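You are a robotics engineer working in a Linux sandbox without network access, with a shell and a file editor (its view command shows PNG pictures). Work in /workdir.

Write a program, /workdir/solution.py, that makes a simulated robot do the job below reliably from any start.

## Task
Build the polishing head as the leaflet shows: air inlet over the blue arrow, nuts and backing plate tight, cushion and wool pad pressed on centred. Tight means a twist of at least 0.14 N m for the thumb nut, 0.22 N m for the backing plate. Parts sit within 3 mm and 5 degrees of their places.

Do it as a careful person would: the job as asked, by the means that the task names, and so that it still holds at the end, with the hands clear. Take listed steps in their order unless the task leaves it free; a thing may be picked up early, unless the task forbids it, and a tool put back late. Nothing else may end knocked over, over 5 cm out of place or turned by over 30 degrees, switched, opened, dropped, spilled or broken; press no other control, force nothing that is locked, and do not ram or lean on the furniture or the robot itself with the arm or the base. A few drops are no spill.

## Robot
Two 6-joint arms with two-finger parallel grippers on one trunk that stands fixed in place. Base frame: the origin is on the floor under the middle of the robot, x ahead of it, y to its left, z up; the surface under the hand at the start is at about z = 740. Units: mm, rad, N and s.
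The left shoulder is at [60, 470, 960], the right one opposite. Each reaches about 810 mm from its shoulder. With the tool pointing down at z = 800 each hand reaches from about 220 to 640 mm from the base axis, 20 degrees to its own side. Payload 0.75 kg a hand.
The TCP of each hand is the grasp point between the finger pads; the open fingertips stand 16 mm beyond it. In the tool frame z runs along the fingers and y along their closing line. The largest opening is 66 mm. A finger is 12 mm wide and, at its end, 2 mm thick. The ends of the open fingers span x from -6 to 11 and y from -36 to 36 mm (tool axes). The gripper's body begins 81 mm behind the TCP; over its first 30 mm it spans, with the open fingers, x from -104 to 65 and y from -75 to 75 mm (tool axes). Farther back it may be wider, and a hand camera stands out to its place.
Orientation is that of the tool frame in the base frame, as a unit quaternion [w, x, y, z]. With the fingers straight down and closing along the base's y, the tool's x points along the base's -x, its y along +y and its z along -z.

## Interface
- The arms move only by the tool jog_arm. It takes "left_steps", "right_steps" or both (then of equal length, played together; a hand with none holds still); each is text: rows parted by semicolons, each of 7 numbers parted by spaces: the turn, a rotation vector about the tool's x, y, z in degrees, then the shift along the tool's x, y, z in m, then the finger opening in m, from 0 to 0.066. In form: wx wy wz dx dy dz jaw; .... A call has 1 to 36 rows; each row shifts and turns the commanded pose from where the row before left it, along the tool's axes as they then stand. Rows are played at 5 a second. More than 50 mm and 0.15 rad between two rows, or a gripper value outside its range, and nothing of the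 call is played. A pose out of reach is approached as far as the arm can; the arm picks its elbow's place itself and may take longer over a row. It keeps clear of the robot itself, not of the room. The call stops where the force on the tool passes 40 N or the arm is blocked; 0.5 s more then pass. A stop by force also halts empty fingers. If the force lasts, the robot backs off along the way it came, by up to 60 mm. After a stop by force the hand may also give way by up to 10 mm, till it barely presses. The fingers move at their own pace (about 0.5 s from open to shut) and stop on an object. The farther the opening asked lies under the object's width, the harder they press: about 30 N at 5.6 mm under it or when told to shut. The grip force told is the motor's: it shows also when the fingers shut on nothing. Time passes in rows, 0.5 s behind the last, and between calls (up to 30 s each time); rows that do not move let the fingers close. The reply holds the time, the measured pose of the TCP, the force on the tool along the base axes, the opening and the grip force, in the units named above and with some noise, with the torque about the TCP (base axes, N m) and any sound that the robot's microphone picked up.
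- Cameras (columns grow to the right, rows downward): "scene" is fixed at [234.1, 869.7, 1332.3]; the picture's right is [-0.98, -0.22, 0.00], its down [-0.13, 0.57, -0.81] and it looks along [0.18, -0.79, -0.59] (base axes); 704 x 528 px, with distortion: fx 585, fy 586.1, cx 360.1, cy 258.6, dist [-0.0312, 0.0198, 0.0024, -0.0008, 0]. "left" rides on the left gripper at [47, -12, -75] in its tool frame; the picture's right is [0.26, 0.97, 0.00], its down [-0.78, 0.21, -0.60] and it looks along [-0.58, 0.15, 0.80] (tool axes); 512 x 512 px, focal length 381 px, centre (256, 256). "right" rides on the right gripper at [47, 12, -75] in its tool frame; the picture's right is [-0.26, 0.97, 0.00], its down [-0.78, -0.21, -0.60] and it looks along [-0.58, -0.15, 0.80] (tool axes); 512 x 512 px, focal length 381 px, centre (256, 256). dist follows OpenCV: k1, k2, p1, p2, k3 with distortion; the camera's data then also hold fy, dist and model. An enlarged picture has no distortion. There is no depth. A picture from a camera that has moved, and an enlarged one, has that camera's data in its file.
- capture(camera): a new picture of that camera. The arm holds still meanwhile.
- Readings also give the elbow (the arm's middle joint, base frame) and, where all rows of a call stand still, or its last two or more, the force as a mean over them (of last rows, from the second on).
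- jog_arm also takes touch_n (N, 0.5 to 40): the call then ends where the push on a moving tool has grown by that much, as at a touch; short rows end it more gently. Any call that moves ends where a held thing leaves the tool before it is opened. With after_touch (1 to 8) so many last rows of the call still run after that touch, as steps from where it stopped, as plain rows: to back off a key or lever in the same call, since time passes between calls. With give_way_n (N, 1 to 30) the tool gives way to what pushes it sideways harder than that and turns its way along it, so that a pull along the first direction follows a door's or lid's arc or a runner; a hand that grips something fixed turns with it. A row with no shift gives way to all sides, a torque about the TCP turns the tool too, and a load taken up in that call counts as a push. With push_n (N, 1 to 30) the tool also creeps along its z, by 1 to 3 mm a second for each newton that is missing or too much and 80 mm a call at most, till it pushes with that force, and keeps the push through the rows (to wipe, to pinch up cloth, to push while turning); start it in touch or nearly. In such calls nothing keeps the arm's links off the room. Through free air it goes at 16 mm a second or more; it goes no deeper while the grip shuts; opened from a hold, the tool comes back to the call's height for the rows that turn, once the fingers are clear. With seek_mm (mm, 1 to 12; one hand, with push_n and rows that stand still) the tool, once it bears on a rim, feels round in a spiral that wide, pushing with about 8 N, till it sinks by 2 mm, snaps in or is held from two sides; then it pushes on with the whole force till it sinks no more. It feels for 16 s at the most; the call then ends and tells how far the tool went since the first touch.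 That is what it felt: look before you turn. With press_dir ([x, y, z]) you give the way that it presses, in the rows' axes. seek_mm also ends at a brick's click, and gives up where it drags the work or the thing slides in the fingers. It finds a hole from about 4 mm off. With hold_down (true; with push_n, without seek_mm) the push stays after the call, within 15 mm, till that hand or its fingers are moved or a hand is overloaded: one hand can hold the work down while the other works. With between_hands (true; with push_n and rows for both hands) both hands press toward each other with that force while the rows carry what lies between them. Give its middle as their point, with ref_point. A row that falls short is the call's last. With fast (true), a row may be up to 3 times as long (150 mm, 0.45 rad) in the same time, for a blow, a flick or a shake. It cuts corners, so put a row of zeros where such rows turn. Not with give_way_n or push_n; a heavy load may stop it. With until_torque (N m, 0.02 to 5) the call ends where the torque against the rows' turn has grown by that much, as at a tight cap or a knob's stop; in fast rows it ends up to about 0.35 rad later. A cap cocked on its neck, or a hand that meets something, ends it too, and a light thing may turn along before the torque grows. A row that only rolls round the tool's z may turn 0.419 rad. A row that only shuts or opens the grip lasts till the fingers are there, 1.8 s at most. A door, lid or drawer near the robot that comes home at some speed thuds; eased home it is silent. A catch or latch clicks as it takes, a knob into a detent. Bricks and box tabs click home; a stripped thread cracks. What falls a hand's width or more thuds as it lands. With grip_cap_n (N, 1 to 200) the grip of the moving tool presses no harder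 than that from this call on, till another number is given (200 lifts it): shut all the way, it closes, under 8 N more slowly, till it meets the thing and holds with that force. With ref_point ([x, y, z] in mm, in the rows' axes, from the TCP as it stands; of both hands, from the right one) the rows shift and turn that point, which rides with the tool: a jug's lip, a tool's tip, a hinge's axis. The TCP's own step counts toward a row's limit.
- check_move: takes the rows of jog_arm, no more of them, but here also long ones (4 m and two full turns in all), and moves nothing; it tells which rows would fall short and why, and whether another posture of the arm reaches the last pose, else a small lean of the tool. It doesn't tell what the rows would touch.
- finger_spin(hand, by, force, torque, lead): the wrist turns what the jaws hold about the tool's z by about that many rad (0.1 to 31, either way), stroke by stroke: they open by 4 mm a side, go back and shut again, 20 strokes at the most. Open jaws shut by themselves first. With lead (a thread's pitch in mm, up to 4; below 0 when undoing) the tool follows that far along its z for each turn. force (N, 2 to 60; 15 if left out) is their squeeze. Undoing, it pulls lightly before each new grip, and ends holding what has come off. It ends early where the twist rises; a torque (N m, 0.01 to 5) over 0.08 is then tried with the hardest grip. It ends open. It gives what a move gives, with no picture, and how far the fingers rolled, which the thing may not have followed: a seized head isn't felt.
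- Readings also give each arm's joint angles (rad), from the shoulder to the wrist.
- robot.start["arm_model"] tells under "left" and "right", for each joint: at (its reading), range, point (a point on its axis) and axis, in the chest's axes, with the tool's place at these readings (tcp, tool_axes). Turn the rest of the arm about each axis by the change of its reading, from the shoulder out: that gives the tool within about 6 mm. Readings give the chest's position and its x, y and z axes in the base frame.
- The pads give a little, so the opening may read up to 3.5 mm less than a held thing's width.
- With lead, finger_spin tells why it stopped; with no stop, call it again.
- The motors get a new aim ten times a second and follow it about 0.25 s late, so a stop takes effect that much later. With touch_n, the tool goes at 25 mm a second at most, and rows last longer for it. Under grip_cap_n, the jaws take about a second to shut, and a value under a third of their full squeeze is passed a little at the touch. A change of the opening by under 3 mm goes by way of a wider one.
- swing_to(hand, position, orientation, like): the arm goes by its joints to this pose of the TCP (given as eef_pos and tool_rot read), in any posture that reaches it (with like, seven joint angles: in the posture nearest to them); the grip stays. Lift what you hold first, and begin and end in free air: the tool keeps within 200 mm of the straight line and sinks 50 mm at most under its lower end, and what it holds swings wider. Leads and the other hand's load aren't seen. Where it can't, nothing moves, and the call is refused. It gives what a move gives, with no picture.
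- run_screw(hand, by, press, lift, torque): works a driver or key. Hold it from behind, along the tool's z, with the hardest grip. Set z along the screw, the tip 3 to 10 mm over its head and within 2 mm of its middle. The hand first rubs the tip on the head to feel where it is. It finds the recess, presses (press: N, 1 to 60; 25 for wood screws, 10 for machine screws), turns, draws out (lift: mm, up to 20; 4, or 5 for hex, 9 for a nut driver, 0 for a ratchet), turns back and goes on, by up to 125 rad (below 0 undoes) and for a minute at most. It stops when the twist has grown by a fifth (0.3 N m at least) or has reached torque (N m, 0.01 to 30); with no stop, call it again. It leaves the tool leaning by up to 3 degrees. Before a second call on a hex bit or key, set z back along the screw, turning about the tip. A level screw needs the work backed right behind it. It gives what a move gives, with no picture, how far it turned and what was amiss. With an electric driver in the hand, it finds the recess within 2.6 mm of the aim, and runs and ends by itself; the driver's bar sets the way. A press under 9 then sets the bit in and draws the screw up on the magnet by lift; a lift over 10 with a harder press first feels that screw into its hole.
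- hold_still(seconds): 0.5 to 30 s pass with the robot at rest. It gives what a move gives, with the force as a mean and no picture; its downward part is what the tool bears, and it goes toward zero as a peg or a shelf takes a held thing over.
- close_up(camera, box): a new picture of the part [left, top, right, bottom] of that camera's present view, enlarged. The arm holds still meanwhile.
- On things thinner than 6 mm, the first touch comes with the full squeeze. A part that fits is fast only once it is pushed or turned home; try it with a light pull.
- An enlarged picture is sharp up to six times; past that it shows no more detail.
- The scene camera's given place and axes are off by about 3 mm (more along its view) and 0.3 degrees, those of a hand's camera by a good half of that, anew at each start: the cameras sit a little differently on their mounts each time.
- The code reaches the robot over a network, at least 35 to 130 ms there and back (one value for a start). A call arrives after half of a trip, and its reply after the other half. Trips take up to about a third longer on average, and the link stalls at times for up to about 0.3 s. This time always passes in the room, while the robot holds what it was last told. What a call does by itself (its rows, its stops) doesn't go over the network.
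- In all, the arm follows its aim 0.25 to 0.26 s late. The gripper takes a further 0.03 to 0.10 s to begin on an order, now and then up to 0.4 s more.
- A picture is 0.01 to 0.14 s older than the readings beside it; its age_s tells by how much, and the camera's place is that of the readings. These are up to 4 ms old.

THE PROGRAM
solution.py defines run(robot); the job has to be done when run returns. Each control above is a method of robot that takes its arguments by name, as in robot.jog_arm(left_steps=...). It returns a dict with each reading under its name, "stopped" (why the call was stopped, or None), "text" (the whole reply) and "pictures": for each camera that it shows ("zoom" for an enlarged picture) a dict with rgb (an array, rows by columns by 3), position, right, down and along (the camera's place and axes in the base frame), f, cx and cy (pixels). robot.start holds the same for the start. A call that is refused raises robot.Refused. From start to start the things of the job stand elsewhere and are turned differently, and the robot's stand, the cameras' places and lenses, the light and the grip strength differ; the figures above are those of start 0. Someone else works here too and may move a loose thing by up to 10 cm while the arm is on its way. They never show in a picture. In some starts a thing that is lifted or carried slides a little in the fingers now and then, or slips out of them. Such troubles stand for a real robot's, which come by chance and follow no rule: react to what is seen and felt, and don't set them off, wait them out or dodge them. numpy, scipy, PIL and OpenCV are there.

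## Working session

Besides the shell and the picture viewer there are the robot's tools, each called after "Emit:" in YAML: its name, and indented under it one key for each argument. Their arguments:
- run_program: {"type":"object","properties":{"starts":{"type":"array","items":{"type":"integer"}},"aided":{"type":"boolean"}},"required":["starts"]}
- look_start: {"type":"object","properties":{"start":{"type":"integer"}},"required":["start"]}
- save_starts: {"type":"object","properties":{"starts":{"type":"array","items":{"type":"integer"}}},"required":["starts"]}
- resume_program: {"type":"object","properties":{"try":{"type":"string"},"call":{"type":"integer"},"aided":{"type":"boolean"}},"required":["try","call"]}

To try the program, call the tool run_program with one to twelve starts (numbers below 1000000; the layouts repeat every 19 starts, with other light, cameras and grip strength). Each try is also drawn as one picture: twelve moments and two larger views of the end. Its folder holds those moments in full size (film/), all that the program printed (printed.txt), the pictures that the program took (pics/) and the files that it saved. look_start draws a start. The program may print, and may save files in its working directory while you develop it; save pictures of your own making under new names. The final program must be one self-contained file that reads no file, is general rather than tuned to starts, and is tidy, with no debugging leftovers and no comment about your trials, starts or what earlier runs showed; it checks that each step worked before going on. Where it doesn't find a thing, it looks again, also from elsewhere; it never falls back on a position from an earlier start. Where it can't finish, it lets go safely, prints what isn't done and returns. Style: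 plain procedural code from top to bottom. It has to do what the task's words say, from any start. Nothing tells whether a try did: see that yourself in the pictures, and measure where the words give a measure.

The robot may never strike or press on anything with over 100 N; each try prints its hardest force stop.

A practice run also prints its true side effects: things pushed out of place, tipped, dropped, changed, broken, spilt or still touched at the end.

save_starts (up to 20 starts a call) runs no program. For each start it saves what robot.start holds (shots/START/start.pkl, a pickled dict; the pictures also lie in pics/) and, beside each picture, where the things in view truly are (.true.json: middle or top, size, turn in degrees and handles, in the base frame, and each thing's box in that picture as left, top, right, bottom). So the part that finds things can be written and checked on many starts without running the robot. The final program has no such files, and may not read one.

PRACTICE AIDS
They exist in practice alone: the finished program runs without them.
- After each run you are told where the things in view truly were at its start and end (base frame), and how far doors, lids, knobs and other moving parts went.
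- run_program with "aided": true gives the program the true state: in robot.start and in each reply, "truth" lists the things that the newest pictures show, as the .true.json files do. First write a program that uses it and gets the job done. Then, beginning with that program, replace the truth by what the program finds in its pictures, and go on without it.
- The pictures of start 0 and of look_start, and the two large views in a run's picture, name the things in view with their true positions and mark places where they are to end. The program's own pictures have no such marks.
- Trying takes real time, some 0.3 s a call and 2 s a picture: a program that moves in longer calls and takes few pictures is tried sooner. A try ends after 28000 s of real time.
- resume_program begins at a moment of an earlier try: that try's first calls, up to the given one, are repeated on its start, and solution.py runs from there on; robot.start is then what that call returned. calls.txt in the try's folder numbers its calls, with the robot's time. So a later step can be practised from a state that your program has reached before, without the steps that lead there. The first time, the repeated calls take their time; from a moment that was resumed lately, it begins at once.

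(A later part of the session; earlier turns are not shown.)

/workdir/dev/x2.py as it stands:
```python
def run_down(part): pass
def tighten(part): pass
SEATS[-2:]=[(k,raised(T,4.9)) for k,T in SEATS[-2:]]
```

```bash
cd /workdir/dev; ./mk.sh "$(cat x2.py)" "$(cat x10.py)"; cat dbg.py; cat main.py; cat job.py
```

```text
# ---- dev only
import time,traceback,sys
RECORD=[]
NAMES={'air motor':'motor','clamp flange':'clamp','thumb nut':'nut','splash guard':'guard','backing plate':'plate','foam cushion':'cushion','small wool pad':'pad'}
FITS=[0]; LOG=[]; SAVE=[True]; RESUME=None; STOP_AT=None
def truth_pose(t):
    p=np.array([*t['centre'][:2],740.]); a=0
    if t['name']=='air motor': a=t['yaw']-90; p-=rot_z(a)@[8.5,0,0]
    if t['name']=='clamp flange': a=t['yaw']+90; p-=rot_z(a)@[10,0,0]
    return pose(rot_z(a),p)
def note_fit(pic,group,fit,prior,blockers):
    FITS[0]+=1; T=fit['pose']; d=untwist(inv(prior)@T)
    LOG.append('     fit %d call %d %.2f n%d %s'%(FITS[0],CALLS[0],fit['score'],fit['count'],d))
    kinds=lambda g:[(next((k for k in SHAPES if SHAPES[k] is s),'hand'),A) for s,A in g]
    RECORD.append(dict(n=FITS[0],group=kinds(group),blockers=kinds(blockers),prior=prior,fit=fit['pose'],score=fit['score'],jaw=reading('grip_width',world['working']),camera=camera_pose(world['working']),flange=world['flange'],truth=world.get('truth'),by=sys._getframe(2).f_code.co_name))
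    if SAVE[0]:
        im=(255*(pic['rgb'][:,:,::-1]/255.)**.7).astype(np.uint8).copy()
        P,D=edge_samples(group,T); ok=in_view(pic,group,T,P,blockers)
        for p in pixels(pic,apply(T,P[ok])): cv2.circle(im,(int(p[0]*16),int(p[1]*16)),14,(0,255,0),-1,cv2.LINE_AA,4)
        cv2.putText(im,'%d %.2f n%d'%(FITS[0],fit['score'],fit['count']),(4,500),0,.6,(0,255,255),2)
        cv2.imwrite('fit%03d.jpg'%FITS[0],im,[cv2.IMWRITE_JPEG_QUALITY,80])
def log(*a):
    LOG.append('%.0f '%world['reply']['t']+' '.join(str(np.round(x,2)) if isinstance(x,(float,np.ndarray)) else str(x) for x in a))
def dump():
    pickle.dump(RECORD,open('fits.pkl','wb'))
    open('log.txt','w').write('\n'.join(LOG)+'\n')
def checkpoint(steps):
    pickle.dump((arms,{k:v for k,v in world.items() if k not in('robot','reply','lenses')},{c:{k:(v if k!='rgb' else v.shape) for k,v in p.items() if k not in('features','oriented')} for c,p in world['lenses'].items()},len(steps),CALLS[0]),open('ck_%02d.pkl'%len(steps),'wb'))
    log('STEP',len(steps),steps[0][0],'calls',CALLS[0],'cpu %.0f'%time.process_time())
    if STOP_AT==len(steps): raise Trouble('dev stop')
def resumed(robot,steps):
    if not RESUME: return steps
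    a,w,l,n,CALLS[0]=pickle.load(open(RESUME,'rb')); arms.update(a); mine=world['parts']
    for p,q in zip(mine,w.pop('parts')): p.update(q)
    for p in l.values(): p['rgb']=np.zeros(p['rgb'],np.uint8)
    world.update(w); world.setdefault('failed_grasps',[]); world.update(robot=robot,reply=robot.start,lenses=l)
    return steps[-n:]
_set_up=set_up
def set_up(robot):
    if RESUME: world.update(robot=robot,reply=robot.start)
    else: _set_up(robot)
CALLS=[0]
_call=call
def call(name,**a):
    r=_call(name,**a); CALLS[0]+=1
    if r.get('stopped'): log('STOPPED',name,r['stopped'][:75],'|',reading('grip_width',world['working']),apply(tool_pose(world['working']),TIP))
    for line in r['text'].split('\n'):
        if name=='jog_arm' and not line.startswith(('left_','right_','chest','t:','stopped','left joints allow','right joints allow')): log('SOUND',line)
    if 'truth' in r: world['truth']=r['truth']
    return r
def truth(name): return [(t['centre'],{k:t[k] for k in t if k not in('name','centre','size','box','handles')}) for t in world.get('truth',[]) if NAMES.get(t['name'])==name]
def snap(name,p,half=90):
    lens=world['lenses']['scene']; C=inv(picture_pose(lens))
    z=enlarged('scene',apply(C,[np.array(p)+[x,y,z] for x in(-half,half) for y in(-half,half) for z in(0,2*half)]))
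    cv2.imwrite('snap_%s.jpg'%name,(255*(z['rgb'][:,:,::-1]/255.)**.7).astype(np.uint8))
def final_snap():
    park(world['working']); snap('end',world['flange'][:3,3],70)
def near_truth(part):
    p=(world['flange']@part['seat'])[:2,3]
    return [(t[0],t[1].get('yaw'),t[1].get('tilt')) for t in truth(part['name']) if norm(np.array(t[0][:2])-p)<25]
_run=run
def run(robot):
    try: _run(robot)
    except Exception: LOG.append(traceback.format_exc()); raise
    finally: dump()
_find_parts=find_parts
def find_parts(*a,**k):
    _find_parts(*a,**k)
    for p in world['parts']:
        if p['pose'] is None: log('MISSING',p['kind'],truth(p['kind']))

# ---------------------------------------------------------------- the job

def survey():
    """Find the work, learn how each arm's readings are off, and find the parts."""
    find_flange()
    for hand in sorted(HANDS, key=lambda hand: hand != world['working']):
        calibrate(hand)
    find_parts(len(HANDS) * len(VIEWS))


def persist(action, *arguments, tries=5):
    for left in reversed(range(tries)):
        try:
            return action(*arguments)
        except Trouble as trouble:
            print('Setback:', trouble)
            log('TROUBLE', trouble)
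            back_off()
            if not left:
                raise


def run(robot):
    set_up(robot)
    for name in FALLS:
        for tilt in FALLS[name]['tilts']:
            add_fallen_kind(name, tilt)
    parts = [dict(name=kind, kind=kind, seat=seat, pose=None, held=None, seated=False, sure=True,
                  turns=0, strokes=None, idle=[]) for kind, seat in SEATS]
    world.update(parts=parts, fallen=set(), working='right', flange=shift(0, 0, TABLE), furniture=np.zeros((0, 4)),
                 bare=np.zeros(CELLS.shape[:2], bool), failed_grasps=[])
    motor, clamp, *nuts, guard, plate, cushion, pad = parts
    steps = [('ready the %s hand' % hand, wake, hand) for hand in HANDS]
    steps += [('find the parts', survey), ('make room', make_room)]
    steps += [('put on the ' + part['kind'], mount, part) for part in (motor, clamp, *nuts)]
    steps += [('run a nut down', run_down, nut) for nut in nuts]
    steps += [('tighten a nut', tighten, nut) for nut in 2 * nuts[::-1]]
    steps += [('put on the guard', mount, guard), ('put on the plate', mount, plate),
              ('run the plate down', run_down, plate), ('tighten the plate', tighten, plate),
              ('press on the cushion', mount, cushion), ('press on the pad', mount, pad)]
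    steps = resumed(robot, steps)
    try:
        while steps:
            checkpoint(steps)
            persist(*steps[0][1:])
            steps.pop(0)
        print('The polishing head is built.')
    except Trouble as trouble:
        print('Gave up, as %s. Not done: %s.' % (trouble, ', '.join(dict.fromkeys(step[0] for step in steps))))
    try:
        final_snap()
        park(world['working'])
    except Trouble as trouble:
        print('The hand is not parked:', trouble)

# ---------------------------------------------------------------- picking and placing

GRIP = shift(*TIP) @ shift(0, 0, -4)  # where the fingers hold a part, in the tool frame


def safe_height():
    """Height of the fingertips at which they pass over all parts."""
    return obstacles()[:, 3].max() + 25


def park(hand):
    side = arms[hand]['side']
    travel(hand, tool_at([270, side * 620, world['chest'][2] + 40], side * 35, 0), world['chest'][2], 66)


def use(hand):
    """Make this hand the working one, with the other out of its way."""
    if world['working'] != hand:
        park(world['working'])
    world['working'] = hand


def scenery(without):
    parts = [part for part in world['parts'] if part is not without and part['pose'] is not None]
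    return [(SHAPES['flange'], world['flange'])] + shapes_of(parts, np.eye(4))


def built(without):
    """The mounting flange and the parts on it, as a group."""
    return alone('flange') + [(SHAPES[part['kind']], part['seat']) for part in world['parts']
                              if part['seated'] and part is not without]


def grips(hand, kind):
    return arms[hand]['jaw'] == 0 and abs(reading('grip_width', hand) + 1.3 - KINDS[kind]['width']) < 3


def step_to(hand, T, point):
    trim(hand, point, miss(hand, point) * [1, 1, 0.5, 1, 1, 1])
    follow(hand, [T])


def rise(hand, height, jaw=None):
    move(hand, raised(arms[hand]['goal'], height), jaw, step=9)


def reach_down(hand, goal):
    """Take the open fingers down round a part; they must not land on anything."""
    settle(hand, side=1.5, height=3, turn=1.5, tries=4)
    for T in between(arms[hand]['goal'], goal, 4):
        step_to(hand, T, TIP)
        log('   reach', miss(hand), reading('force', hand))
        lag, force = -miss(hand)[2], reading('force', hand)[2]
        if lag > 9 or force > (7 if lag > 1.5 else 11):
            if T[2, 3] + lag > goal[2, 3] + 5:
                raise Trouble('the fingers landed on something')
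            ease_off(hand)
            return rise(hand, max(1, force / 6))


def see_work(hand, part, T):
    """Where the mounting flange is, seen past the part at T."""
    for reach in (4, 15):
        seen = look(hand, built(part), world['flange'], [reach, reach, 3, 0.4, 0.4, reach / 6], reach,
                    [(SHAPES[part['kind']], T)])
        if seen['score'] > 0.4:
            return seen['pose']
    raise Trouble('the work is not where it was')


def see_held(hand, part):
    """Find how the part lies in the fingers; it may have slid or turned between them."""
    kind, A = part['kind'], inv(GRIP) @ part['held']
    turns = [untwist(A @ pose(rot_z(yaw)) @ inv(A)) for yaw in (range(-20, 21, 4) if KINDS[kind]['turn'] else [0])]
    slides = [(0, 0, z, 0, pitch, 0) for z in (0, 4, 8) for pitch in range(-20, 21, 5)]
    for sigma, reach, trials, least in (([2, 2, 2, 3, 3, 6], 3, turns, 0.55),
                                        ([8, 2, 8, 3, 15, 6], 8, turns + slides, 0.4)):
        if not grips(hand, kind):
            raise Trouble('the %s is not in the fingers' % part['name'])
        seen = look(hand, [(SHAPES[kind], A)], tool_pose(hand) @ GRIP, sigma, reach, trials=trials)
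        if seen['score'] > least:
            part['held'] = inv(tool_pose(hand)) @ seen['pose'] @ A
            log('held', kind, seen['score'], reading('grip_width', hand), untwist(inv(tool_pose(hand) @ GRIP) @ seen['pose']))
            return
    raise Trouble('the %s lies badly in the fingers' % part['name'])


def see_seated(hand, part):
    """The pose of a part on the work, and how far that is from its seat (mm and degrees)."""
    W = see_work(hand, part, world['flange'] @ part['seat'])
    seen = look(hand, alone(part['kind']), W @ part['seat'], [3, 3, 5, 3, 3, 3], 5,
                [(s, W @ A) for s, A in built(part)])
    error = untwist(inv(W @ part['seat']) @ seen['pose'])
    log('seated', part['kind'], seen['score'], error, near_truth(part))
    if seen['score'] < 0.4:
        if part['turns'] < 1.5:
            part.update(seated=False, pose=None, turns=0)
            world['fallen'].add(part['name'])
        raise Trouble('the %s is not on its seat' % part['kind'])
    return seen['pose'], error


def draw_in(hand, part):
    """At arm's length the shoulder can't raise the motor, so first draw it in just over the table."""
    way = plan_drawing_in(hand, part)
    log('draw in', way[-1:])
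    if len(way):
        follow(hand, [shift(*step) @ arms[hand]['goal'] for step in way])
        part['pose'] = shift(*way[-1]) @ part['pose']


def check_lie(hand, part):
    """See from close by which way up a part lies that has fallen."""
    kind, place = part['kind'], part['pose'][:3, 3]
    part['pose'] = None
    part['kind'], T = identify(hand, ways_to_lie(part['name']), place)
    log('LIE', kind, part['kind'], [(t[0], t[1].get('tilt')) for t in truth(part['name']) if norm(np.array(t[0][:2]) - place[:2]) < 30])
    part.update(pose=T, sure=True)
    if part['kind'] != kind or T is None:
        raise Trouble('the %s does not lie as it seemed to' % part['name'])


def pick(hand, part, azimuth, tilt, shallow=False):
    kind = part['kind']
    above = over_tips(kind)
    world['failed_grasps'].append((hand, part['pose'][:3, 3], azimuth))  # until the part is let go in good order
    travel(hand, raised(grasp_pose(kind, part['pose'][:3, 3], azimuth, tilt), above + 20), safe_height(),
           opening(kind, shallow))
    if not part['sure']:
        check_lie(hand, part)
    seen = look(hand, alone(kind), part['pose'], [10, 10, 1.5, 0.3, 0.3, 3], 10, scenery(part),
                [(0, 0, z, 0, 0, 0) for z in (-4, -2, 0, 2, 4)])
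    log('pick', kind, seen['score'], untwist(inv(part['pose']) @ seen['pose']))
    if seen['score'] < 0.45 or np.abs(seen['pose'][:3, 3] - part['pose'][:3, 3]).max() > 8:
        part['pose'] = None
        raise Trouble('the %s is not where it was' % part['name'])
    part['pose'] = seen['pose']
    grasp = grasp_pose(kind, part['pose'][:3, 3], azimuth, tilt, gap_under(kind, shallow))
    move(hand, raised(grasp, above + 6), step=10)
    reach_down(hand, grasp)
    settle(hand, side=1.2, height=1.2, turn=1.2, tries=4)
    log('grasp', miss(hand))
    set_jaw(hand, 0)
    log('width', reading('grip_width', hand), reading('gripper_force', hand), miss(hand))
    if not grips(hand, kind):
        raise Trouble('the fingers missed the ' + part['name'])
    part['held'] = inv(tool_pose(hand)) @ part['pose']
    rise(hand, 25)
    if part['name'] == 'motor':
        draw_in(hand, part)
    see_held(hand, part)


def set_down(hand, part, T, entry, push, floor=-10):
    """Lower the held part towards the pose T until it bears or is floor mm over it; tells how far over T it is."""
    point, goal, forces = part['held'][:3, 3], T @ inv(part['held']), []
    height = entry + 12
    move(hand, raised(goal, height), step=10)
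    while height > -6 - push:
        error = miss(hand, point)
        gap = height - error[2] - entry
        height -= 0.5 if 0 < gap < 3.5 and norm(error[:2]) > 0.6 else 1.5 if gap < 8 else 3
        step_to(hand, raised(goal, height), point)
        forces.append(reading('force', hand)[2])
        log('   low', height, miss(hand, point), reading('force', hand))
        limit = min(np.median(forces[1:8]) + push, 18) if len(forces) > 3 else 18
        if height - miss(hand, point)[2] < floor or forces[-1] > limit:
            break
    log('rest', part['kind'], height - miss(hand, point)[2])
    return height - miss(hand, point)[2]


def ease_off(hand):
    """Stop pressing, and stay where the tool has come to rest."""
    arms[hand]['trim'] *= 0.5
    rise(hand, -miss(hand)[2])


def let_go(hand, part, back=0):
    """Open the fingers a little, draw them back by so much, and lift them clear of the part."""
    part['held'] = None
    world['failed_grasps'].clear()
    set_jaw(hand, KINDS[part['kind']]['width'] + 8)
    log('open', miss(hand), reading('force', hand))
    arms[hand]['trim'] = np.zeros(6)
    if back:
        move(hand, shift(*-back * unit(arms[hand]['goal'][:2, 2]), 0) @ arms[hand]['goal'], step=5)
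    rise(hand, over_tips(part['kind']) + 14 + max(0, -miss(hand)[2]))


def press_on(hand, part):
    """Press on the middle of a part with the shut fingertips till it takes; more would peel off what is under it."""
    _, turn, tilt = lean_of(hand, arms[hand]['goal'])
    top = apply(part['pose'], [0, 0, KINDS[part['kind']]['height']])
    goal, forces = tool_at(top, outward(hand, top) + turn, tilt), []
    move(hand, raised(goal, 14), 0, step=10)
    settle(hand, side=1.5, height=3, turn=2, tries=4)
    for height in np.r_[12:4:-2, 4:-20:-1]:
        step_to(hand, raised(goal, height), TIP)
        forces.append(reading('force', hand)[2])
        log('   press', height, miss(hand), reading('force', hand))
        if 'snap' in world['heard'] or len(forces) > 3 and forces[-1] > np.median(forces[1:5]) + 14:
            break
    arms[hand]['trim'] *= 0.5
    rise(hand, 25 - miss(hand)[2])


def bring_over(hand, part, T, height):
    """Carry the held part gently, and no higher than it takes, to this height over the pose T."""
    goal = raised(T @ inv(part['held']), height)
    go_by(hand, plan_carry(part, way_across(hand, arms[hand]['goal'], goal, 0.4)), goal, pace=0.4)


def put_on_table(hand, part, T):
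    bring_over(hand, part, T, 25)
    see_held(hand, part)
    set_down(hand, part, T, 0, 4)
    ease_off(hand)
    part['pose'] = T
    let_go(hand, part)


def put_on_work(hand, part):
    """Line the held part up with its seat by eye, and lower it; where it catches, try a little aside."""
    kind, entry = part['kind'], KINDS[part['kind']]['entry']
    clings = kind in CLINGING
    bring_over(hand, part, world['flange'] @ part['seat'], entry + 20)
    for aside in [(0, 0), (0, 0), *ring(0.9, 4)]:
        see_held(hand, part)
        W = see_work(hand, part, tool_pose(hand) @ part['held'])
        world['heard'] = ''
        rest = set_down(hand, part, shift(*aside, 0) @ W @ part['seat'], entry, 6, 4.5 if clings else -10)
        if clings:
            break
        ease_off(hand)
        if rest < entry - 3.5:
            break
        rise(hand, entry + 20 - rest)
    else:
        raise Trouble('the %s does not go on' % kind)
    let_go(hand, part)
    if rest < -5 and (kind, 180) in ways_to_lie(kind):
        part.update(kind=(kind, 180), pose=raised(W @ part['seat'], rest + 2))
        raise Trouble('the %s went on too far, so it is upside down' % kind)
    part['pose'] = None
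    part['pose'], error = see_seated(hand, part)
    if norm(error[:2]) > (2.2 if clings else 3.5) or abs(error[2]) > 3.5 or norm(error[3:]) > 4.5:
        raise Trouble('the %s sits badly' % kind)
    if clings and 'snap' not in world['heard']:
        press_on(hand, part)
    if clings and world['heard'].rfind('snap') <= world['heard'].rfind('pop'):
        if kind in world['fallen']:
            part['kind'] = (kind, 180)
        raise Trouble('the %s does not cling' % kind)
    part.update(pose=world['flange'] @ part['seat'], seated=True)


def swing_upright(hand, part):
    """Grip a fallen part at a slant, swing the hand over, and set the part down or let it drop the last bit."""
    (name, tilt), leans = part['kind'], KINDS[part['kind']]['leans']
    pick(hand, part, heading(part['pose'][:3, 0]), leans[0])
    swing = leans[0] - leans[1]
    T = (part['pose'] @ shift(0, 0, rest_height(name, tilt - swing)) @ pose(rot([0, np.radians(swing), 0]))
         @ shift(0, 0, -rest_height(name, tilt)))
    lowest = apply(T @ inv(part['held']), np.concatenate(hand_corners(66)[2:]))[:, 2].min()
    floor = max(part['pose'][2, 3] + 10 - lowest, -10)
    goal = raised(T @ inv(part['held']), max(floor, 0) + 30)
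    rise(hand, 20)
    go_by(hand, way_across(hand, arms[hand]['goal'], goal, 0.4), goal, pace=0.4)
    see_held(hand, part)
    set_down(hand, part, raised(T, max(floor, 0)), 0, 4, min(floor, 0))
    ease_off(hand)
    let_go(hand, part, 55 * (name == 'clamp'))  # the finger in its hole pulls the clamp flange over
    part['pose'] = None


def set_upright(part):
    """Stand a fallen part up, or first take it to where a hand has room for that."""
    plan = plan_righting(part)
    log('RIGHT', part['kind'], plan)
    use(plan['hand'])
    if plan['spot'] is None:
        part['pose'] = pose(rot_z(plan['yaw']), part['pose'][:3, 3])
        return swing_upright(plan['hand'], part)
    pick(plan['hand'], part, plan['azimuth'], plan['tilt'])
    put_on_table(plan['hand'], part, pose(rot_z(plan['yaw']), plan['spot']))


def carry(part, aside=False):
    """Take a part one leg further: to its seat, or to the table where it needs another grip or the other hand."""
    if part['pose'] is None:
        find_parts()
    if part['pose'] is None:
        part['pose'] = world['flange'] @ part['seat']  # it may have dropped onto the work; the pick looks first
    leg, period = plan_tight_leg(part), KINDS[part['kind']]['turn']
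    if leg is None and part['kind'] != part['name']:
        return set_upright(part)
    leg = leg or plan_leg(part, aside)
    log('LEG', part['kind'], leg)
    use(leg['hand'])
    pick(leg['hand'], part, leg['azimuth'], leg['tilt'], leg['shallow'])
    yaw = heading(part['pose'][:3, 0]) + leg['turn']
    if leg['spot'] is not None:
        return put_on_table(leg['hand'], part, pose(rot_z(yaw), leg['spot']))
    turn = yaw - heading((world['flange'] @ part['seat'])[:3, 0])
    part['seat'] = part['seat'] @ pose(rot_z(period * round(turn / period) if period else turn))
    put_on_work(leg['hand'], part)


def make_room():
    """Move the parts that the head would shut in to where they are easy to reach."""
    for k, part in enumerate(world['parts']):
        if k and part['pose'] is not None and gets_shut_in(part, world['parts'][:k]):
            carry(part, aside=True)


def mount(part):
    for _ in range(9):
        if part['seated']:
            return
        carry(part)
    raise Trouble('no way was found to carry the ' + part['name'])


def put_back(hand, part, right_here):
    """Set a held part down where it was picked up, or right under the hand, however it lies in the fingers."""
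    T = upright(part['pose'], part['pose'][2, 3])
    if right_here:
        T = tool_pose(hand) @ part['held']
        return set_down(hand, part, raised(T, TABLE - T[2, 3]), T[2, 3] - TABLE - 12, 4)
    bring_over(hand, part, T, 35)
    set_down(hand, part, T, 18, 4)


def back_off():
    """After a failed step: put back what the hand still holds, and take the hand up."""
    hand = world['working']
    for attempt in range(5):
        try:
            call('hold_still', seconds=1.0)
            shut = arms[hand]['jaw'] == 0 and reading('grip_width', hand) > 3
            for part in world['parts']:
                if part['held'] is not None:
                    if shut and attempt < 3:
                        put_back(hand, part, attempt == 2)
                        ease_off(hand)
                    part.update(held=None, pose=None)
                    world['fallen'].add(part['name'])
            if shut:
                set_jaw(hand, min(66, reading('grip_width', hand) + 9))
            return rise(hand, max(0, safe_height() - apply(tool_pose(hand), TIP)[2]))
        except Trouble as trouble:
            print('While backing off:', trouble)
```

```bash
cd /workdir/dev; cat plan.py; cat models.py
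```

```text
# ---------------------------------------------------------------- planning the grasps
# width: across the grip; wall: the heights between which the fingers can hold it;
# turn: the period of its symmetry; entry: how far over its seat it meets the work;
# solids: upright cylinders (x, y, r, top) that bound it.

KINDS = {
    'motor': dict(width=23.0, wall=(57.7, 76), height=97, turn=360, entry=8,
                  solids=[(0, 0, 23, 58), (0, 0, 12, 78), (0, 0, 4, 96.5), (32, 0, 9, 37)]),
    'clamp': dict(width=33.5, wall=(6, 19), height=19, turn=120, entry=20,
                  solids=[(0, 0, 31, 6), (0, 0, 17, 19)] + [(*hole * 0.8, 19, 6) for hole in STUDS]),
    'nut': dict(width=19.8, wall=(0, 13), height=14, turn=0, entry=6.3, solids=[(0, 0, 10, 14)]),
    'guard': dict(width=58.0, wall=(0, 17), height=17, turn=0, entry=19.5, solids=[(0, 0, 29, 17)]),
    'plate': dict(width=51.4, wall=(13, 29), height=30, turn=0, entry=11, solids=[(0, 0, 26, 30)]),
    'cushion': dict(width=52.0, wall=(0, 11), height=12, turn=0, entry=2, solids=[(0, 0, 26, 12)]),
    'pad': dict(width=57.5, wall=(0, 13), height=18, turn=0, entry=2, solids=[(0, 0, 29, 18)]),
}
# The parts in the leaflet's order, with where each is set down in the mounting flange's frame.
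SEATS = ([('motor', pose(rot_z(180), [0, 0, 11])), ('clamp', shift(0, 0, 68.7))]
         + [('nut', shift(*stud, 80.7)) for stud in STUDS]
         + [('guard', shift(0, 0, 88.7)), ('plate', shift(0, 0, 96.6)),
            ('cushion', shift(0, 0, 121.7)), ('pad', shift(0, 0, 133.7))])
FLANGE_SOLIDS = ([(0, 0, 65, 18)] + [(x, y, 26, 18) for x, y in box(-47, 47, -47, 47)]
                 + [(x, y, 3, STUD_TOP) for x, y in STUDS])
TILTS = np.array([0, 4, 8, 12, 16, 20, 24, 28, 32, 36, 39, 42, 45, 48, 52, 55])
AZIMUTHS = np.arange(0, 360, 10)
LIFTING_REACH = 580  # how far out a shoulder can raise the motor
# How a part may lie after a fall: its axis's angles from upright, the height on the axis
# at which it is then gripped, and the corners (r, z) of its section.
FALLS = {
    'motor': dict(tilts=(90,), middle=52, section=[(22.45, 6.1), (22.45, 57.7), (11.5, 57.7), (11.5, 76.5),
                                                   (3.95, 76.5), (3.95, 96.5)]),
    'clamp': dict(tilts=(180,), middle=3, section=[(44.8, 0), (44.8, 6), (16.75, 19)]),
    'nut': dict(tilts=(90, 180), middle=9,
                section=[(3.3, 0), (6, 0), (6, 4), (9.9, 4), (9.9, 13.3), (9.2, 14), (3.3, 14)]),
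    'guard': dict(tilts=(90, 180), middle=11, section=[(4.4, 0), (24, 0), (29, 5), (29, 17), (26.4, 17)]),
    'plate': dict(tilts=(51, 90, 180), middle=24,
                  section=[(4.3, 0), (11, 0), (11, 16), (25.6, 18.8), (25.6, 29.3), (24.6, 30)]),
    'cushion': dict(tilts=(90, 180), middle=6, section=[(26, 0.5), (26, 11.5)]),
    'pad': dict(tilts=(180,), middle=9, section=[(22, 0), (28.7, 9), (22, 18)]),
}
CLINGING = ('cushion', 'pad')  # these look the same both ways up


def rest_height(name, tilt):
    """How high the grip's middle is when the part rests with its axis at this angle."""
    r, z = np.transpose(FALLS[name]['section'] + [(0, 0)])
    return (r * abs(np.sin(np.radians(tilt))) - (z - FALLS[name]['middle']) * np.cos(np.radians(tilt))).max()


def add_fallen_kind(name, tilt):
    """A fallen part counts as a kind of its own, with its top towards -x. A swing of the hand between two
    leans stands it up, or lays a nut from its head on its side, or takes a disc far enough to fall upright."""
    middle, section, low = FALLS[name]['middle'], FALLS[name]['section'], rest_height(name, tilt)
    height, radius = low + rest_height(name, 180 - tilt), max(np.hypot(r, z - middle) for r, z in section)
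    leans = (28, -23) if tilt < 90 else (48, -42) if tilt == 90 or name == 'nut' else (52, -60)
    KINDS[name, tilt] = dict(width=2 * rest_height(name, 90), wall=(max(low - 15, 0), low + 6), height=height,
                             turn=360 * (tilt < 180), solids=[(0, 0, radius, height)], leans=leans)
    lie = shift(0, 0, low) @ pose(rot([0, -np.radians(tilt), 0])) @ shift(0, 0, -middle)
    SHAPES[name, tilt] = SHAPES[name] if name == 'pad' else moved_shape(section_shape(section), lie)
    if name == 'clamp':  # too wide for the fingers, so one of them goes into its hole and the other by its side
        KINDS[name, tilt].update(width=21.5, aside=19.5, wall=(10.3, 24), turn=120, leans=(-20, 76),
                                 solids=[(0, 0, 31, height)] + [(*hole * 0.8, 19, height) for hole in STUDS @ [[0, -1], [1, 0]]])
        SHAPES[name, tilt] = moved_shape(SHAPES[name], pose(rot_z(90)) @ lie)


def opening(kind, shallow=False):
    return min(66, KINDS[kind]['width'] + (10 if shallow else 16))


def gap_under(kind, shallow):
    """How far over the foot of a thing's wall the fingertips stay."""
    return max(2.2, shallow * (np.ptp(KINDS[kind]['wall']) - 5))


def radius_of(part):
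    return max(norm(solid[:2]) + solid[2] for solid in KINDS[part['kind']]['solids'])


def grasp_pose(kind, p, azimuth, tilt, gap=2.2):
    """Tool pose that grips a thing standing at p deeply, with this gap under the fingertips."""
    low, high = KINDS[kind]['wall']
    height = low + gap + 5.2 * np.sin(np.radians(abs(tilt)))
    past = 0.6 * (high - height) * np.tan(np.radians(tilt))
    return tool_at(p + rot_z(azimuth) @ [past, KINDS[kind].get('aside', 0), height], azimuth, tilt)


def over_tips(kind):
    """How far a gripped thing stands up between the fingers."""
    return KINDS[kind]['height'] - KINDS[kind]['wall'][0] - 2


def cylinders(things):
    """Upright cylinders (x, y, r, top) round these (pose, solids) pairs."""
    return np.array([[*apply(T, [x, y, 0])[:2], r, T[2, 3] + top] for T, solids in things for x, y, r, top in solids])


def obstacles(without=None):
    others = [part for part in world['parts'] if part is not without and part['pose'] is not None]
    return cylinders([(world['flange'], FLANGE_SOLIDS)]
                     + [(part['pose'], KINDS[part['kind']]['solids']) for part in others])


def in_the_way(part):
    return np.r_[obstacles(part), world['furniture']]


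def distance_to(points, solids):
    """Least distance of each set of points from the cylinders."""
    aside = np.hypot(points[..., :1] - solids[:, 0], points[..., 1:2] - solids[:, 1]) - solids[:, 2]
    return np.maximum(aside, points[..., 2:] - solids[:, 3]).min(axis=(-1, -2), initial=99)


def clearance(poses, jaw, solids):
    """How far the hand stays from the cylinders at each of these tool poses."""
    pieces = hand_corners(jaw)
    R, p = poses[..., :3, :3], poses[..., None, :3, 3]
    points = [np.linspace(*np.reshape(corners, (-1, 4, 3))[:2], 5).reshape(-1, 3) for corners in pieces[:2]]
    points += [np.linspace(c[4:], np.roll(c[4:], 1, axis=0), 2, endpoint=False).reshape(-1, 3) for c in pieces]
    room = distance_to(np.concatenate(points) @ R.swapaxes(-1, -2) + p, solids)
    rims = [[x + dx, y + dy, top] for x, y, r, top in solids if r < 24 and top > p[..., 2].min() - 15
            for dx, dy in ring(r, 6 if r < 5 else 14)]
    if rims:
        rims = (np.array(rims) - p) @ R
        for planes in bulk(pieces)['solids']:
            room = np.minimum(room, (rims @ planes[:, :3].T + planes[:, 3]).max(axis=-1).min(axis=-1))
    return room


def posture_costs(hand, poses, care):
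    """What speaks against these tool poses: an arm too straight or too low, a wrist too straight,
    or a hand too near the robot's stand."""
    wrist, rail = poses @ np.r_[WRIST, 1], poses @ [0, 0, -100, 1]
    out = wrist[..., :3] - arms[hand]['shoulder']
    reach = np.linalg.norm(out, axis=-1)
    slope, fold = np.arcsin(out[..., 2] / reach), np.arccos(np.minimum(reach / 606, 1))
    ahead = (unit(out[..., :2]) * poses[..., :2, 2]).sum(axis=-1)
    bend = ahead * np.sin(slope - fold) - poses[..., 2, 2] * np.cos(slope - fold)
    upper_arm = slope + fold + np.radians(arms[hand]['error'][1])
    near = np.maximum((260 - rail[..., 0]) * (rail[..., 2] < TABLE + 160),
                      (240 - wrist[..., 0]) * (wrist[..., 2] < TABLE + 190))
    return (care * (np.maximum(reach - 555, 0) / 15) ** 2 + (np.maximum(0.55 - bend, 0) / 0.12) ** 2
            + (np.maximum(0.23 - upper_arm, 0) / 0.03) ** 2 + (np.maximum(near, 0) / 10) ** 2
            + 500.0 * ((reach > 593) | (reach < 200) | (upper_arm < 0.17) | (bend < 0.3)))


def grasp_costs(kind, p, solids, jaw, care, margin, gap=2.2, azimuths=AZIMUTHS, tilts=TILTS):
    """What speaks against each grasp (hand, tilt, azimuth) of a thing standing at p."""
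    poses = np.array([[grasp_pose(kind, np.zeros(3), 0, tilt, gap)] for tilt in tilts])
    poses = shift(*p) @ np.array([pose(rot_z(azimuth)) for azimuth in azimuths]) @ poses
    room = clearance(poses, jaw, solids[np.linalg.norm(solids[:, :2] - p[:2], axis=1) - solids[:, 2] < 220])
    cost = 3 * np.maximum(1 - room / margin, 0) ** 2 + 10 * np.clip(1.5 - room, 0, 9)
    cost = cost + care * (np.c_[list(tilts)] / 24) ** 2
    turns = [np.abs(wrap(azimuths - outward(hand, p))) for hand in HANDS]
    costs = np.array([cost + posture_costs(hand, poses, care) + (turn / 110) ** 2 + 500.0 * (turn > 150)
                      for hand, turn in zip(HANDS, turns)])
    for hand, place, azimuth in world['failed_grasps']:
        costs[HANDS.index(hand)] += 2.5 * (norm(place - p) < 20) * (np.abs(wrap(azimuths - azimuth)) < 25)
    return costs


def plan_strokes(part):
    """Hand, tilt and the two azimuths between which the fingers can swing round a screwed part."""
    kind, azimuths = part['kind'], np.arange(0, 360, 4)
    costs = grasp_costs(kind, part['pose'][:3, 3], in_the_way(part), KINDS[kind]['width'] + 7, 0.6, 4, 4.5, azimuths)
    worst = np.maximum.accumulate([np.roll(costs, -k, axis=-1) for k in range(51)])[3:]
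    total = worst + 400 / azimuths[3:51, None, None, None]
    total[:, HANDS.index(world['working'])] -= 1
    span, hand, tilt, first = np.unravel_index(total.argmin(), total.shape)
    return HANDS[hand], TILTS[tilt], azimuths[first], azimuths[first] + azimuths[3 + span]


def free_spots(part, solids):
    """Places on the table, in front of the robot, where the part may be set down."""
    spots = [np.array([x, y, world['flange'][2, 3]]) for x in (320, 380, 440) for y in range(-240, 241, 60)]
    return [spot for spot in spots if distance_to(spot[None], solids * [1, 1, 1, 9]) > radius_of(part) + 20]


def pick_cost(kind, p, solids):
    return grasp_costs(kind, p, solids, opening(kind), 0.3, 10).min()


def gets_shut_in(part, earlier):
    """Whether the earlier parts, once they are mounted, will make this one hard to pick up."""
    kind, p, solids = part['kind'], part['pose'][:3, 3], in_the_way(part)
    head = cylinders([(world['flange'] @ other['seat'], KINDS[other['kind']]['solids']) for other in earlier])
    return pick_cost(kind, p, np.r_[solids, head]) > pick_cost(kind, p, solids) + 2.5


def plan_tight_leg(part):
    """A carry to the table in a shallow grip, for a round part too close to the head for a deep one; else None."""
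    kind, p, solids = part['kind'], part['pose'][:3, 3], in_the_way(part)
    deep, spots = pick_cost(kind, p, solids), free_spots(part, solids)
    if deep < 8 or KINDS[kind]['turn'] or not spots:
        return None
    azimuths, tilts = np.arange(0, 360, 3), np.arange(0, 57, 2)
    grip = opening(kind, True), 0.3, 10, gap_under(kind, True), azimuths
    here = grasp_costs(kind, p, solids, *grip, tilts)
    hand, tilt, azimuth = np.unravel_index(here.argmin(), here.shape)
    there = np.array([grasp_costs(kind, spot, solids, *grip, tilts[[tilt]])[hand, 0] for spot in spots])
    spot, end = np.unravel_index(there.argmin(), there.shape)
    log('TIGHT?', kind, p, deep, here.min(), there.min())
    if here.min() + there.min() + 3 > deep:
        return None
    return dict(hand=HANDS[hand], tilt=tilts[tilt], azimuth=azimuths[azimuth], turn=azimuths[end] - azimuths[azimuth],
                spot=spots[spot], shallow=True)


def plan_leg(part, aside=False):
    """The next carry: hand, tilt, azimuth at the pick, turn on the way, and spot (None for the seat)."""
    kind, solids, seat = part['kind'], in_the_way(part), world['flange'] @ part['seat']
    places = [part['pose'][:3, 3]] + free_spots(part, solids)
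    costs = np.array([grasp_costs(kind, p, solids, opening(kind), 0.3, 10) for p in places]
                     + [grasp_costs(kind, seat[:3, 3], solids, KINDS[kind]['width'] + 7, 1.0, 6)])
    n = len(AZIMUTHS)
    legs = np.array([(costs[:-1, None] + np.roll(costs, -turn, axis=-1)).min(axis=(2, 3, 4))
                     for turn in range(n)]).transpose(1, 2, 0) + 3
    legs[:, 0] = np.inf
    if aside:
        legs[0, -1] = np.inf
    wanted = heading(seat[:3, 0]) - heading(part['pose'][:3, 0])
    left = np.full((len(costs), n), np.inf)  # cost still to come, by place and turn made so far
    left[-1] = np.where(np.abs(wrap(AZIMUTHS - wanted, KINDS[kind]['turn'] or 10)) <= 5, 0, np.inf)
    for _ in range(2):
        left[:-1] = np.array([(legs + np.roll(left, -made, axis=1)).min(axis=(1, 2)) for made in range(n)]).T
    to, turn = np.unravel_index((legs[0] + left).argmin(), left.shape)
    both = costs[0] + np.roll(costs[to], -turn, axis=-1)
    hand, tilt, azimuth = np.unravel_index(both.argmin(), both.shape)
    return dict(hand=HANDS[hand], tilt=TILTS[tilt], azimuth=AZIMUTHS[azimuth], turn=AZIMUTHS[turn],
                spot=places[to] if to < len(places) else None, shallow=False)


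def plan_righting(part):
    """Hand and heading for swinging a fallen part upright where it lies, or else the carry to a better spot."""
    kind, solids, place, plans = part['kind'], in_the_way(part), part['pose'][:3, 3], []
    azimuths, period = heading(part['pose'][:3, 0]) + AZIMUTHS, KINDS[kind]['turn'] or 10
    here = grasp_costs(kind, place, solids, opening(kind), 0.3, 10, azimuths=azimuths)
    here = here + np.where(AZIMUTHS % min(period, 180), np.inf, 0)
    for spot in [place] + free_spots(part, solids):
        there, swing = [grasp_costs(kind, spot, solids, opening(kind), 0.3, 10, azimuths=azimuths, tilts=tilts)
                        for tilts in (TILTS, KINDS[kind]['leans'])]
        too_far = [[norm((spot - arms[hand]['shoulder'])[:2]) > LIFTING_REACH] for hand in HANDS]
        swing = swing.sum(axis=1) + 20 * np.array(too_far) + max(380 - spot[0], 0) / 20
        for turn, yaw in enumerate(azimuths):
            if spot is not place:
                both = here + np.roll(there, -turn, axis=-1)
                hand, tilt, azimuth = np.unravel_index(both.argmin(), both.shape)
                plans.append(dict(hand=HANDS[hand], tilt=TILTS[tilt], azimuth=azimuths[azimuth], spot=spot, yaw=yaw,
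                                  cost=both.min() + swing[:, turn].min() + 3))
            elif place[2] < TABLE + 15 and AZIMUTHS[turn] % period == 0:
                plans.append(dict(hand=HANDS[swing[:, turn].argmin()], spot=None, yaw=yaw, cost=swing[:, turn].min()))
    return min(plans, key=lambda plan: plan['cost'])


def plan_carry(part, way):
    """The tool poses of the way, each raised so that the hand and the held part clear what stands there."""
    solids, levels = obstacles(part), TABLE + np.arange(45, 260, 5)
    places = np.array([(T @ part['held'])[:3, 3] for T in way])
    poses = np.array([[raised(T, level - place[2]) for level in levels] for T, place in zip(way, places)])
    under = distance_to((poses @ part['held'])[..., None, :3, 3], solids + [0, 0, radius_of(part) + 10, 0])
    need = levels[((under > 18) & (clearance(poses, KINDS[part['kind']]['width'], solids) > 15)).argmax(axis=1)]
    need[[0, -1]] = np.maximum(need[[0, -1]], places[[0, -1], 2])
    apart = np.abs(np.arange(len(way)) - np.arange(len(way))[:, None])
    heights = (need - 12 * np.maximum(apart - 1, 0)).max(axis=1)
    return [raised(T, height - place[2]) for T, height, place in zip(way, heights, places)]


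def plan_drawing_in(hand, part):
    """Shifts that take the held motor to where it can be lifted; none if it is there, or if no way is free."""
    p, solids, shoulder = part['pose'][:3, 3], in_the_way(part), arms[hand]['shoulder']
    if norm((p - shoulder)[:2]) < LIFTING_REACH + 5:
        return []
    kind = KINDS[part['kind']]
    outline = apply(part['pose'], [[x + dx, y + dy, 0] for x, y, r, _ in kind['solids'] for dx, dy in ring(r + 2, 8)])
    best, best_worth = [], 0
    for aside in range(-20, 21, 2):
        end = (shoulder + rot_z(outward(hand, p) + aside) @ [LIFTING_REACH, 0, 0] - p) * [1, 1, 0]
        k = np.linspace(0, 1, int(norm(end) / 5) + 3)[1:, None]
        for bow in (0, 0.4, -0.4, 0.8, -0.8):
            way = k * end + bow * k * (1 - k) * np.cross(UP, end)
            poses = np.array([shift(*step) @ part['pose'] @ inv(part['held']) for step in way[1::2]])
            room = np.minimum(distance_to(outline + way[1::2, None], solids), clearance(poses, kind['width'], solids))
            worth = min(room.min(), 15) + np.minimum(room, 25).mean() - 0.03 * norm(end) * (1 + bow ** 2)
            if room.min() > 3 and worth > best_worth and posture_costs(hand, poses[-1], 0) < 4:
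                best, best_worth = way, worth
    return best

# ---------------------------------------------------------------- the things
# Each has its origin under its axis, with z up. The flange's x points away from
# the arrow, the motor's along the inlet and the clamp's to a hole.

STUDS = ring(40, 3)
FLANGE_TOP, STUD_TOP = 17.3, 87.0


def flange_shape():
    s = new_shape()
    add_prism(s, rounded(box(-47, 47, -47, 47), 5), 4, 16.7)
    add_square(s, 51.5, 46, FLANGE_TOP, 16)
    add_square(s, 52.1, 46, 16.7, 16)
    add_square(s, 20.6, 17, FLANGE_TOP, 8)
    add_outline(s, [[-48.6, 0], [-33.1, -7.8], [-33.1, 7.8]], FLANGE_TOP, 8)
    add_prism(s, box(-64.6, 64.6, -64.6, 64.6), 0, 4)
    add_square(s, 64.6, 64.6, 4, 14)
    add_square(s, 64.6, 64.6, 0, 14)
    for k in range(4):
        R = rot_z(90 * k)
        for y0, y1 in ((19, 44.1), (-44.1, -19)):
            block = box(53.2, 64, y0, y1) @ R[:2, :2].T
            add_prism(s, block, 4, 13.4)
            add_outline(s, block, 13.4, 4)
            add_outline(s, block, 4, 3)
            add_circle(s, 2.9, 13.5, 8, pose(p=R @ [58.3, (y0 + y1) / 2, 0]))
    for stud in STUDS:
        add_round(s, 2.9, FLANGE_TOP, STUD_TOP - 1, 12, shift(*stud, 0))
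        add_circle(s, 2.9, STUD_TOP - 1, 8, shift(*stud, 0))
    return s


def motor_shape():
    s = new_shape()
    add_prism(s, rounded(box(-15.9, 15.9, -15.9, 15.9), 3), 0, 6.1)
    add_square(s, 18.9, 15, 0.3, 8)
    add_square(s, 18.6, 15, 6.1, 12)
    add_round(s, 22.45, 6.1, 57.7, 20)
    add_circle(s, 22.45, 57.7, 48)
    add_round(s, 11.5, 57.7, 76.5, 8)
    add_circle(s, 11.5, 57.7, 24)
    add_circle(s, 11.5, 76.5, 32)
    add_round(s, 3.95, 77.5, 96.2, 8)
    add_circle(s, 3, 97, 12)
    inlet = pose(rot([0, np.pi / 2, 0]), [0, 0, 29.9])
    add_round(s, 7.1, 21, 28, 3, inlet)
    add_circle(s, 7.1, 28, 16, inlet)
    add_round(s, 5.95, 28, 39.85, 8, inlet)
    add_circle(s, 5.95, 39.85, 20, inlet)
    return s


def clamp_shape():
    s = new_shape()
    add_prism(s, rounded(STUDS, 10.15), 0, 6)
    for k in range(3):
        R = rot_z(120 * k)
        corner = pose(R) @ shift(40, 0, 0)
        for z, r in ((0, 10.55), (6, 9.95)):
            add_line(s, R @ [-20 - r, -34.6, z], R @ [-20 - r, 34.6, z], 22)
            add_circle(s, r - 0.15, z, 8, corner, (-60, 60))
            add_circle(s, 3.65, z, 12, corner)
    add_round(s, 16.75, 6, 18.9, 4)
    add_circle(s, 16.75, 6, 32)
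    add_circle(s, 16.45, 18.9, 40)
    add_circle(s, 11.85, 18.9, 32)
    add_circle(s, 11.85, 0, 32)
    return s


def turned_shape(walls, circles):
    """A round thing, from walls (r, from z, to z, samples) and circles (r, z, samples)."""
    s = new_shape()
    for wall in walls:
        add_round(s, *wall)
    for circle in circles:
        add_circle(s, *circle)
    return s


def section_shape(section):
    """A round thing, from the corners (r, z) of its section."""
    s = turned_shape([], [(r, z, int(12 + 2 * r)) for r, z in section])
    for (r0, z0), (r1, z1) in zip(section, section[1:]):
        if r0 == r1:
            add_round(s, r0, z0, z1, int((z1 - z0) / 2) + 2)
        elif z0 != z1:
            add_solid(s, [[*c, z] for r, z in ((r0, z0), (r1, z1)) for c in ring(r)])
    return s


def pad_shape():
    s = new_shape()
    s['rolls'].append((21.1, 9, 15))
    add_solid(s, [[*c, z] for r, z in ((22, 2), (26.5, 4.5), (26.5, 13.5), (22, 16)) for c in ring(r)])
    return s


def finger_edges(jaw):
    """The edges of the fingers that the hand's camera sees well."""
    s = new_shape()
    for side in (1, -1):
        y = jaw / 2 - 0.15
        far, near = [-1.45, side * y, 16], [8.9, side * y, 16]
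        far_root, near_root = [-18.35, side * (y + 4.56), -32], [22.35, side * (y + 4.56), -32]
        add_line(s, far, near, 12)
        add_line(s, far, far_root, 24)
        add_line(s, near, near_root, 24)
        add_line(s, near, [8.9, side * (y + 1.5), 16], 4)
        add_solid(s, [[x, y + side * out, z] for out, corners in ((0, (far, near, far_root, near_root)),
                      (1.5, (far, near)), (23, (far_root, near_root))) for x, y, z in corners])
    return s


def hand_corners(jaw):
    """The corners of the convex pieces of a hand: two fingers, rail, two cameras and wrist."""
    sections = ((16, -1.5, 9, -0.2, 1.5), (-34, -20, 26.5, 4.3, 24.5), (-52, -28, 32, 6, 28), (-72, -22, 22, 6, 28))
    fingers = [[[x, side * (jaw / 2 + y), z] for z, *sides in sections for x, y in box(*sides)] for side in (1, -1)]
    blocks = ((-97, -72, -30, 18, -77, 77), (-96, -70, 20, 68, -25, 25),
              (-148, -100, -106, -38, -45, 45), (-235, -97, -40, 35, -35, 35))
    return fingers + [[[x, y, z] for z in (z0, z1) for x, y in box(*sides)] for z0, z1, *sides in blocks]


def bulk(pieces):
    s = new_shape()
    for corners in pieces:
        add_solid(s, corners)
    return s


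SHAPES = {
    'flange': flange_shape(),
    'motor': motor_shape(),
    'clamp': clamp_shape(),
    'nut': turned_shape([(9.9, 4, 13.3, 10)], [(9.2, 14, 40), (9.9, 4, 40), (3.3, 14, 20)]),
    'guard': turned_shape([(29, 5, 17, 5)], [(29, 17, 64), (26.4, 17, 64), (29, 5, 64)]),
    'plate': turned_shape([(25.7, 18.8, 29.3, 6), (10.5, 0, 18.8, 6)],
                          [(24.6, 30, 72), (25.7, 18.8, 72), (10.5, 0, 24)]),
    'cushion': turned_shape([(26, 1.1, 11.45, 6)], [(25.45, 12, 72), (26, 1.1, 72)]),
    'pad': pad_shape(),
}
```

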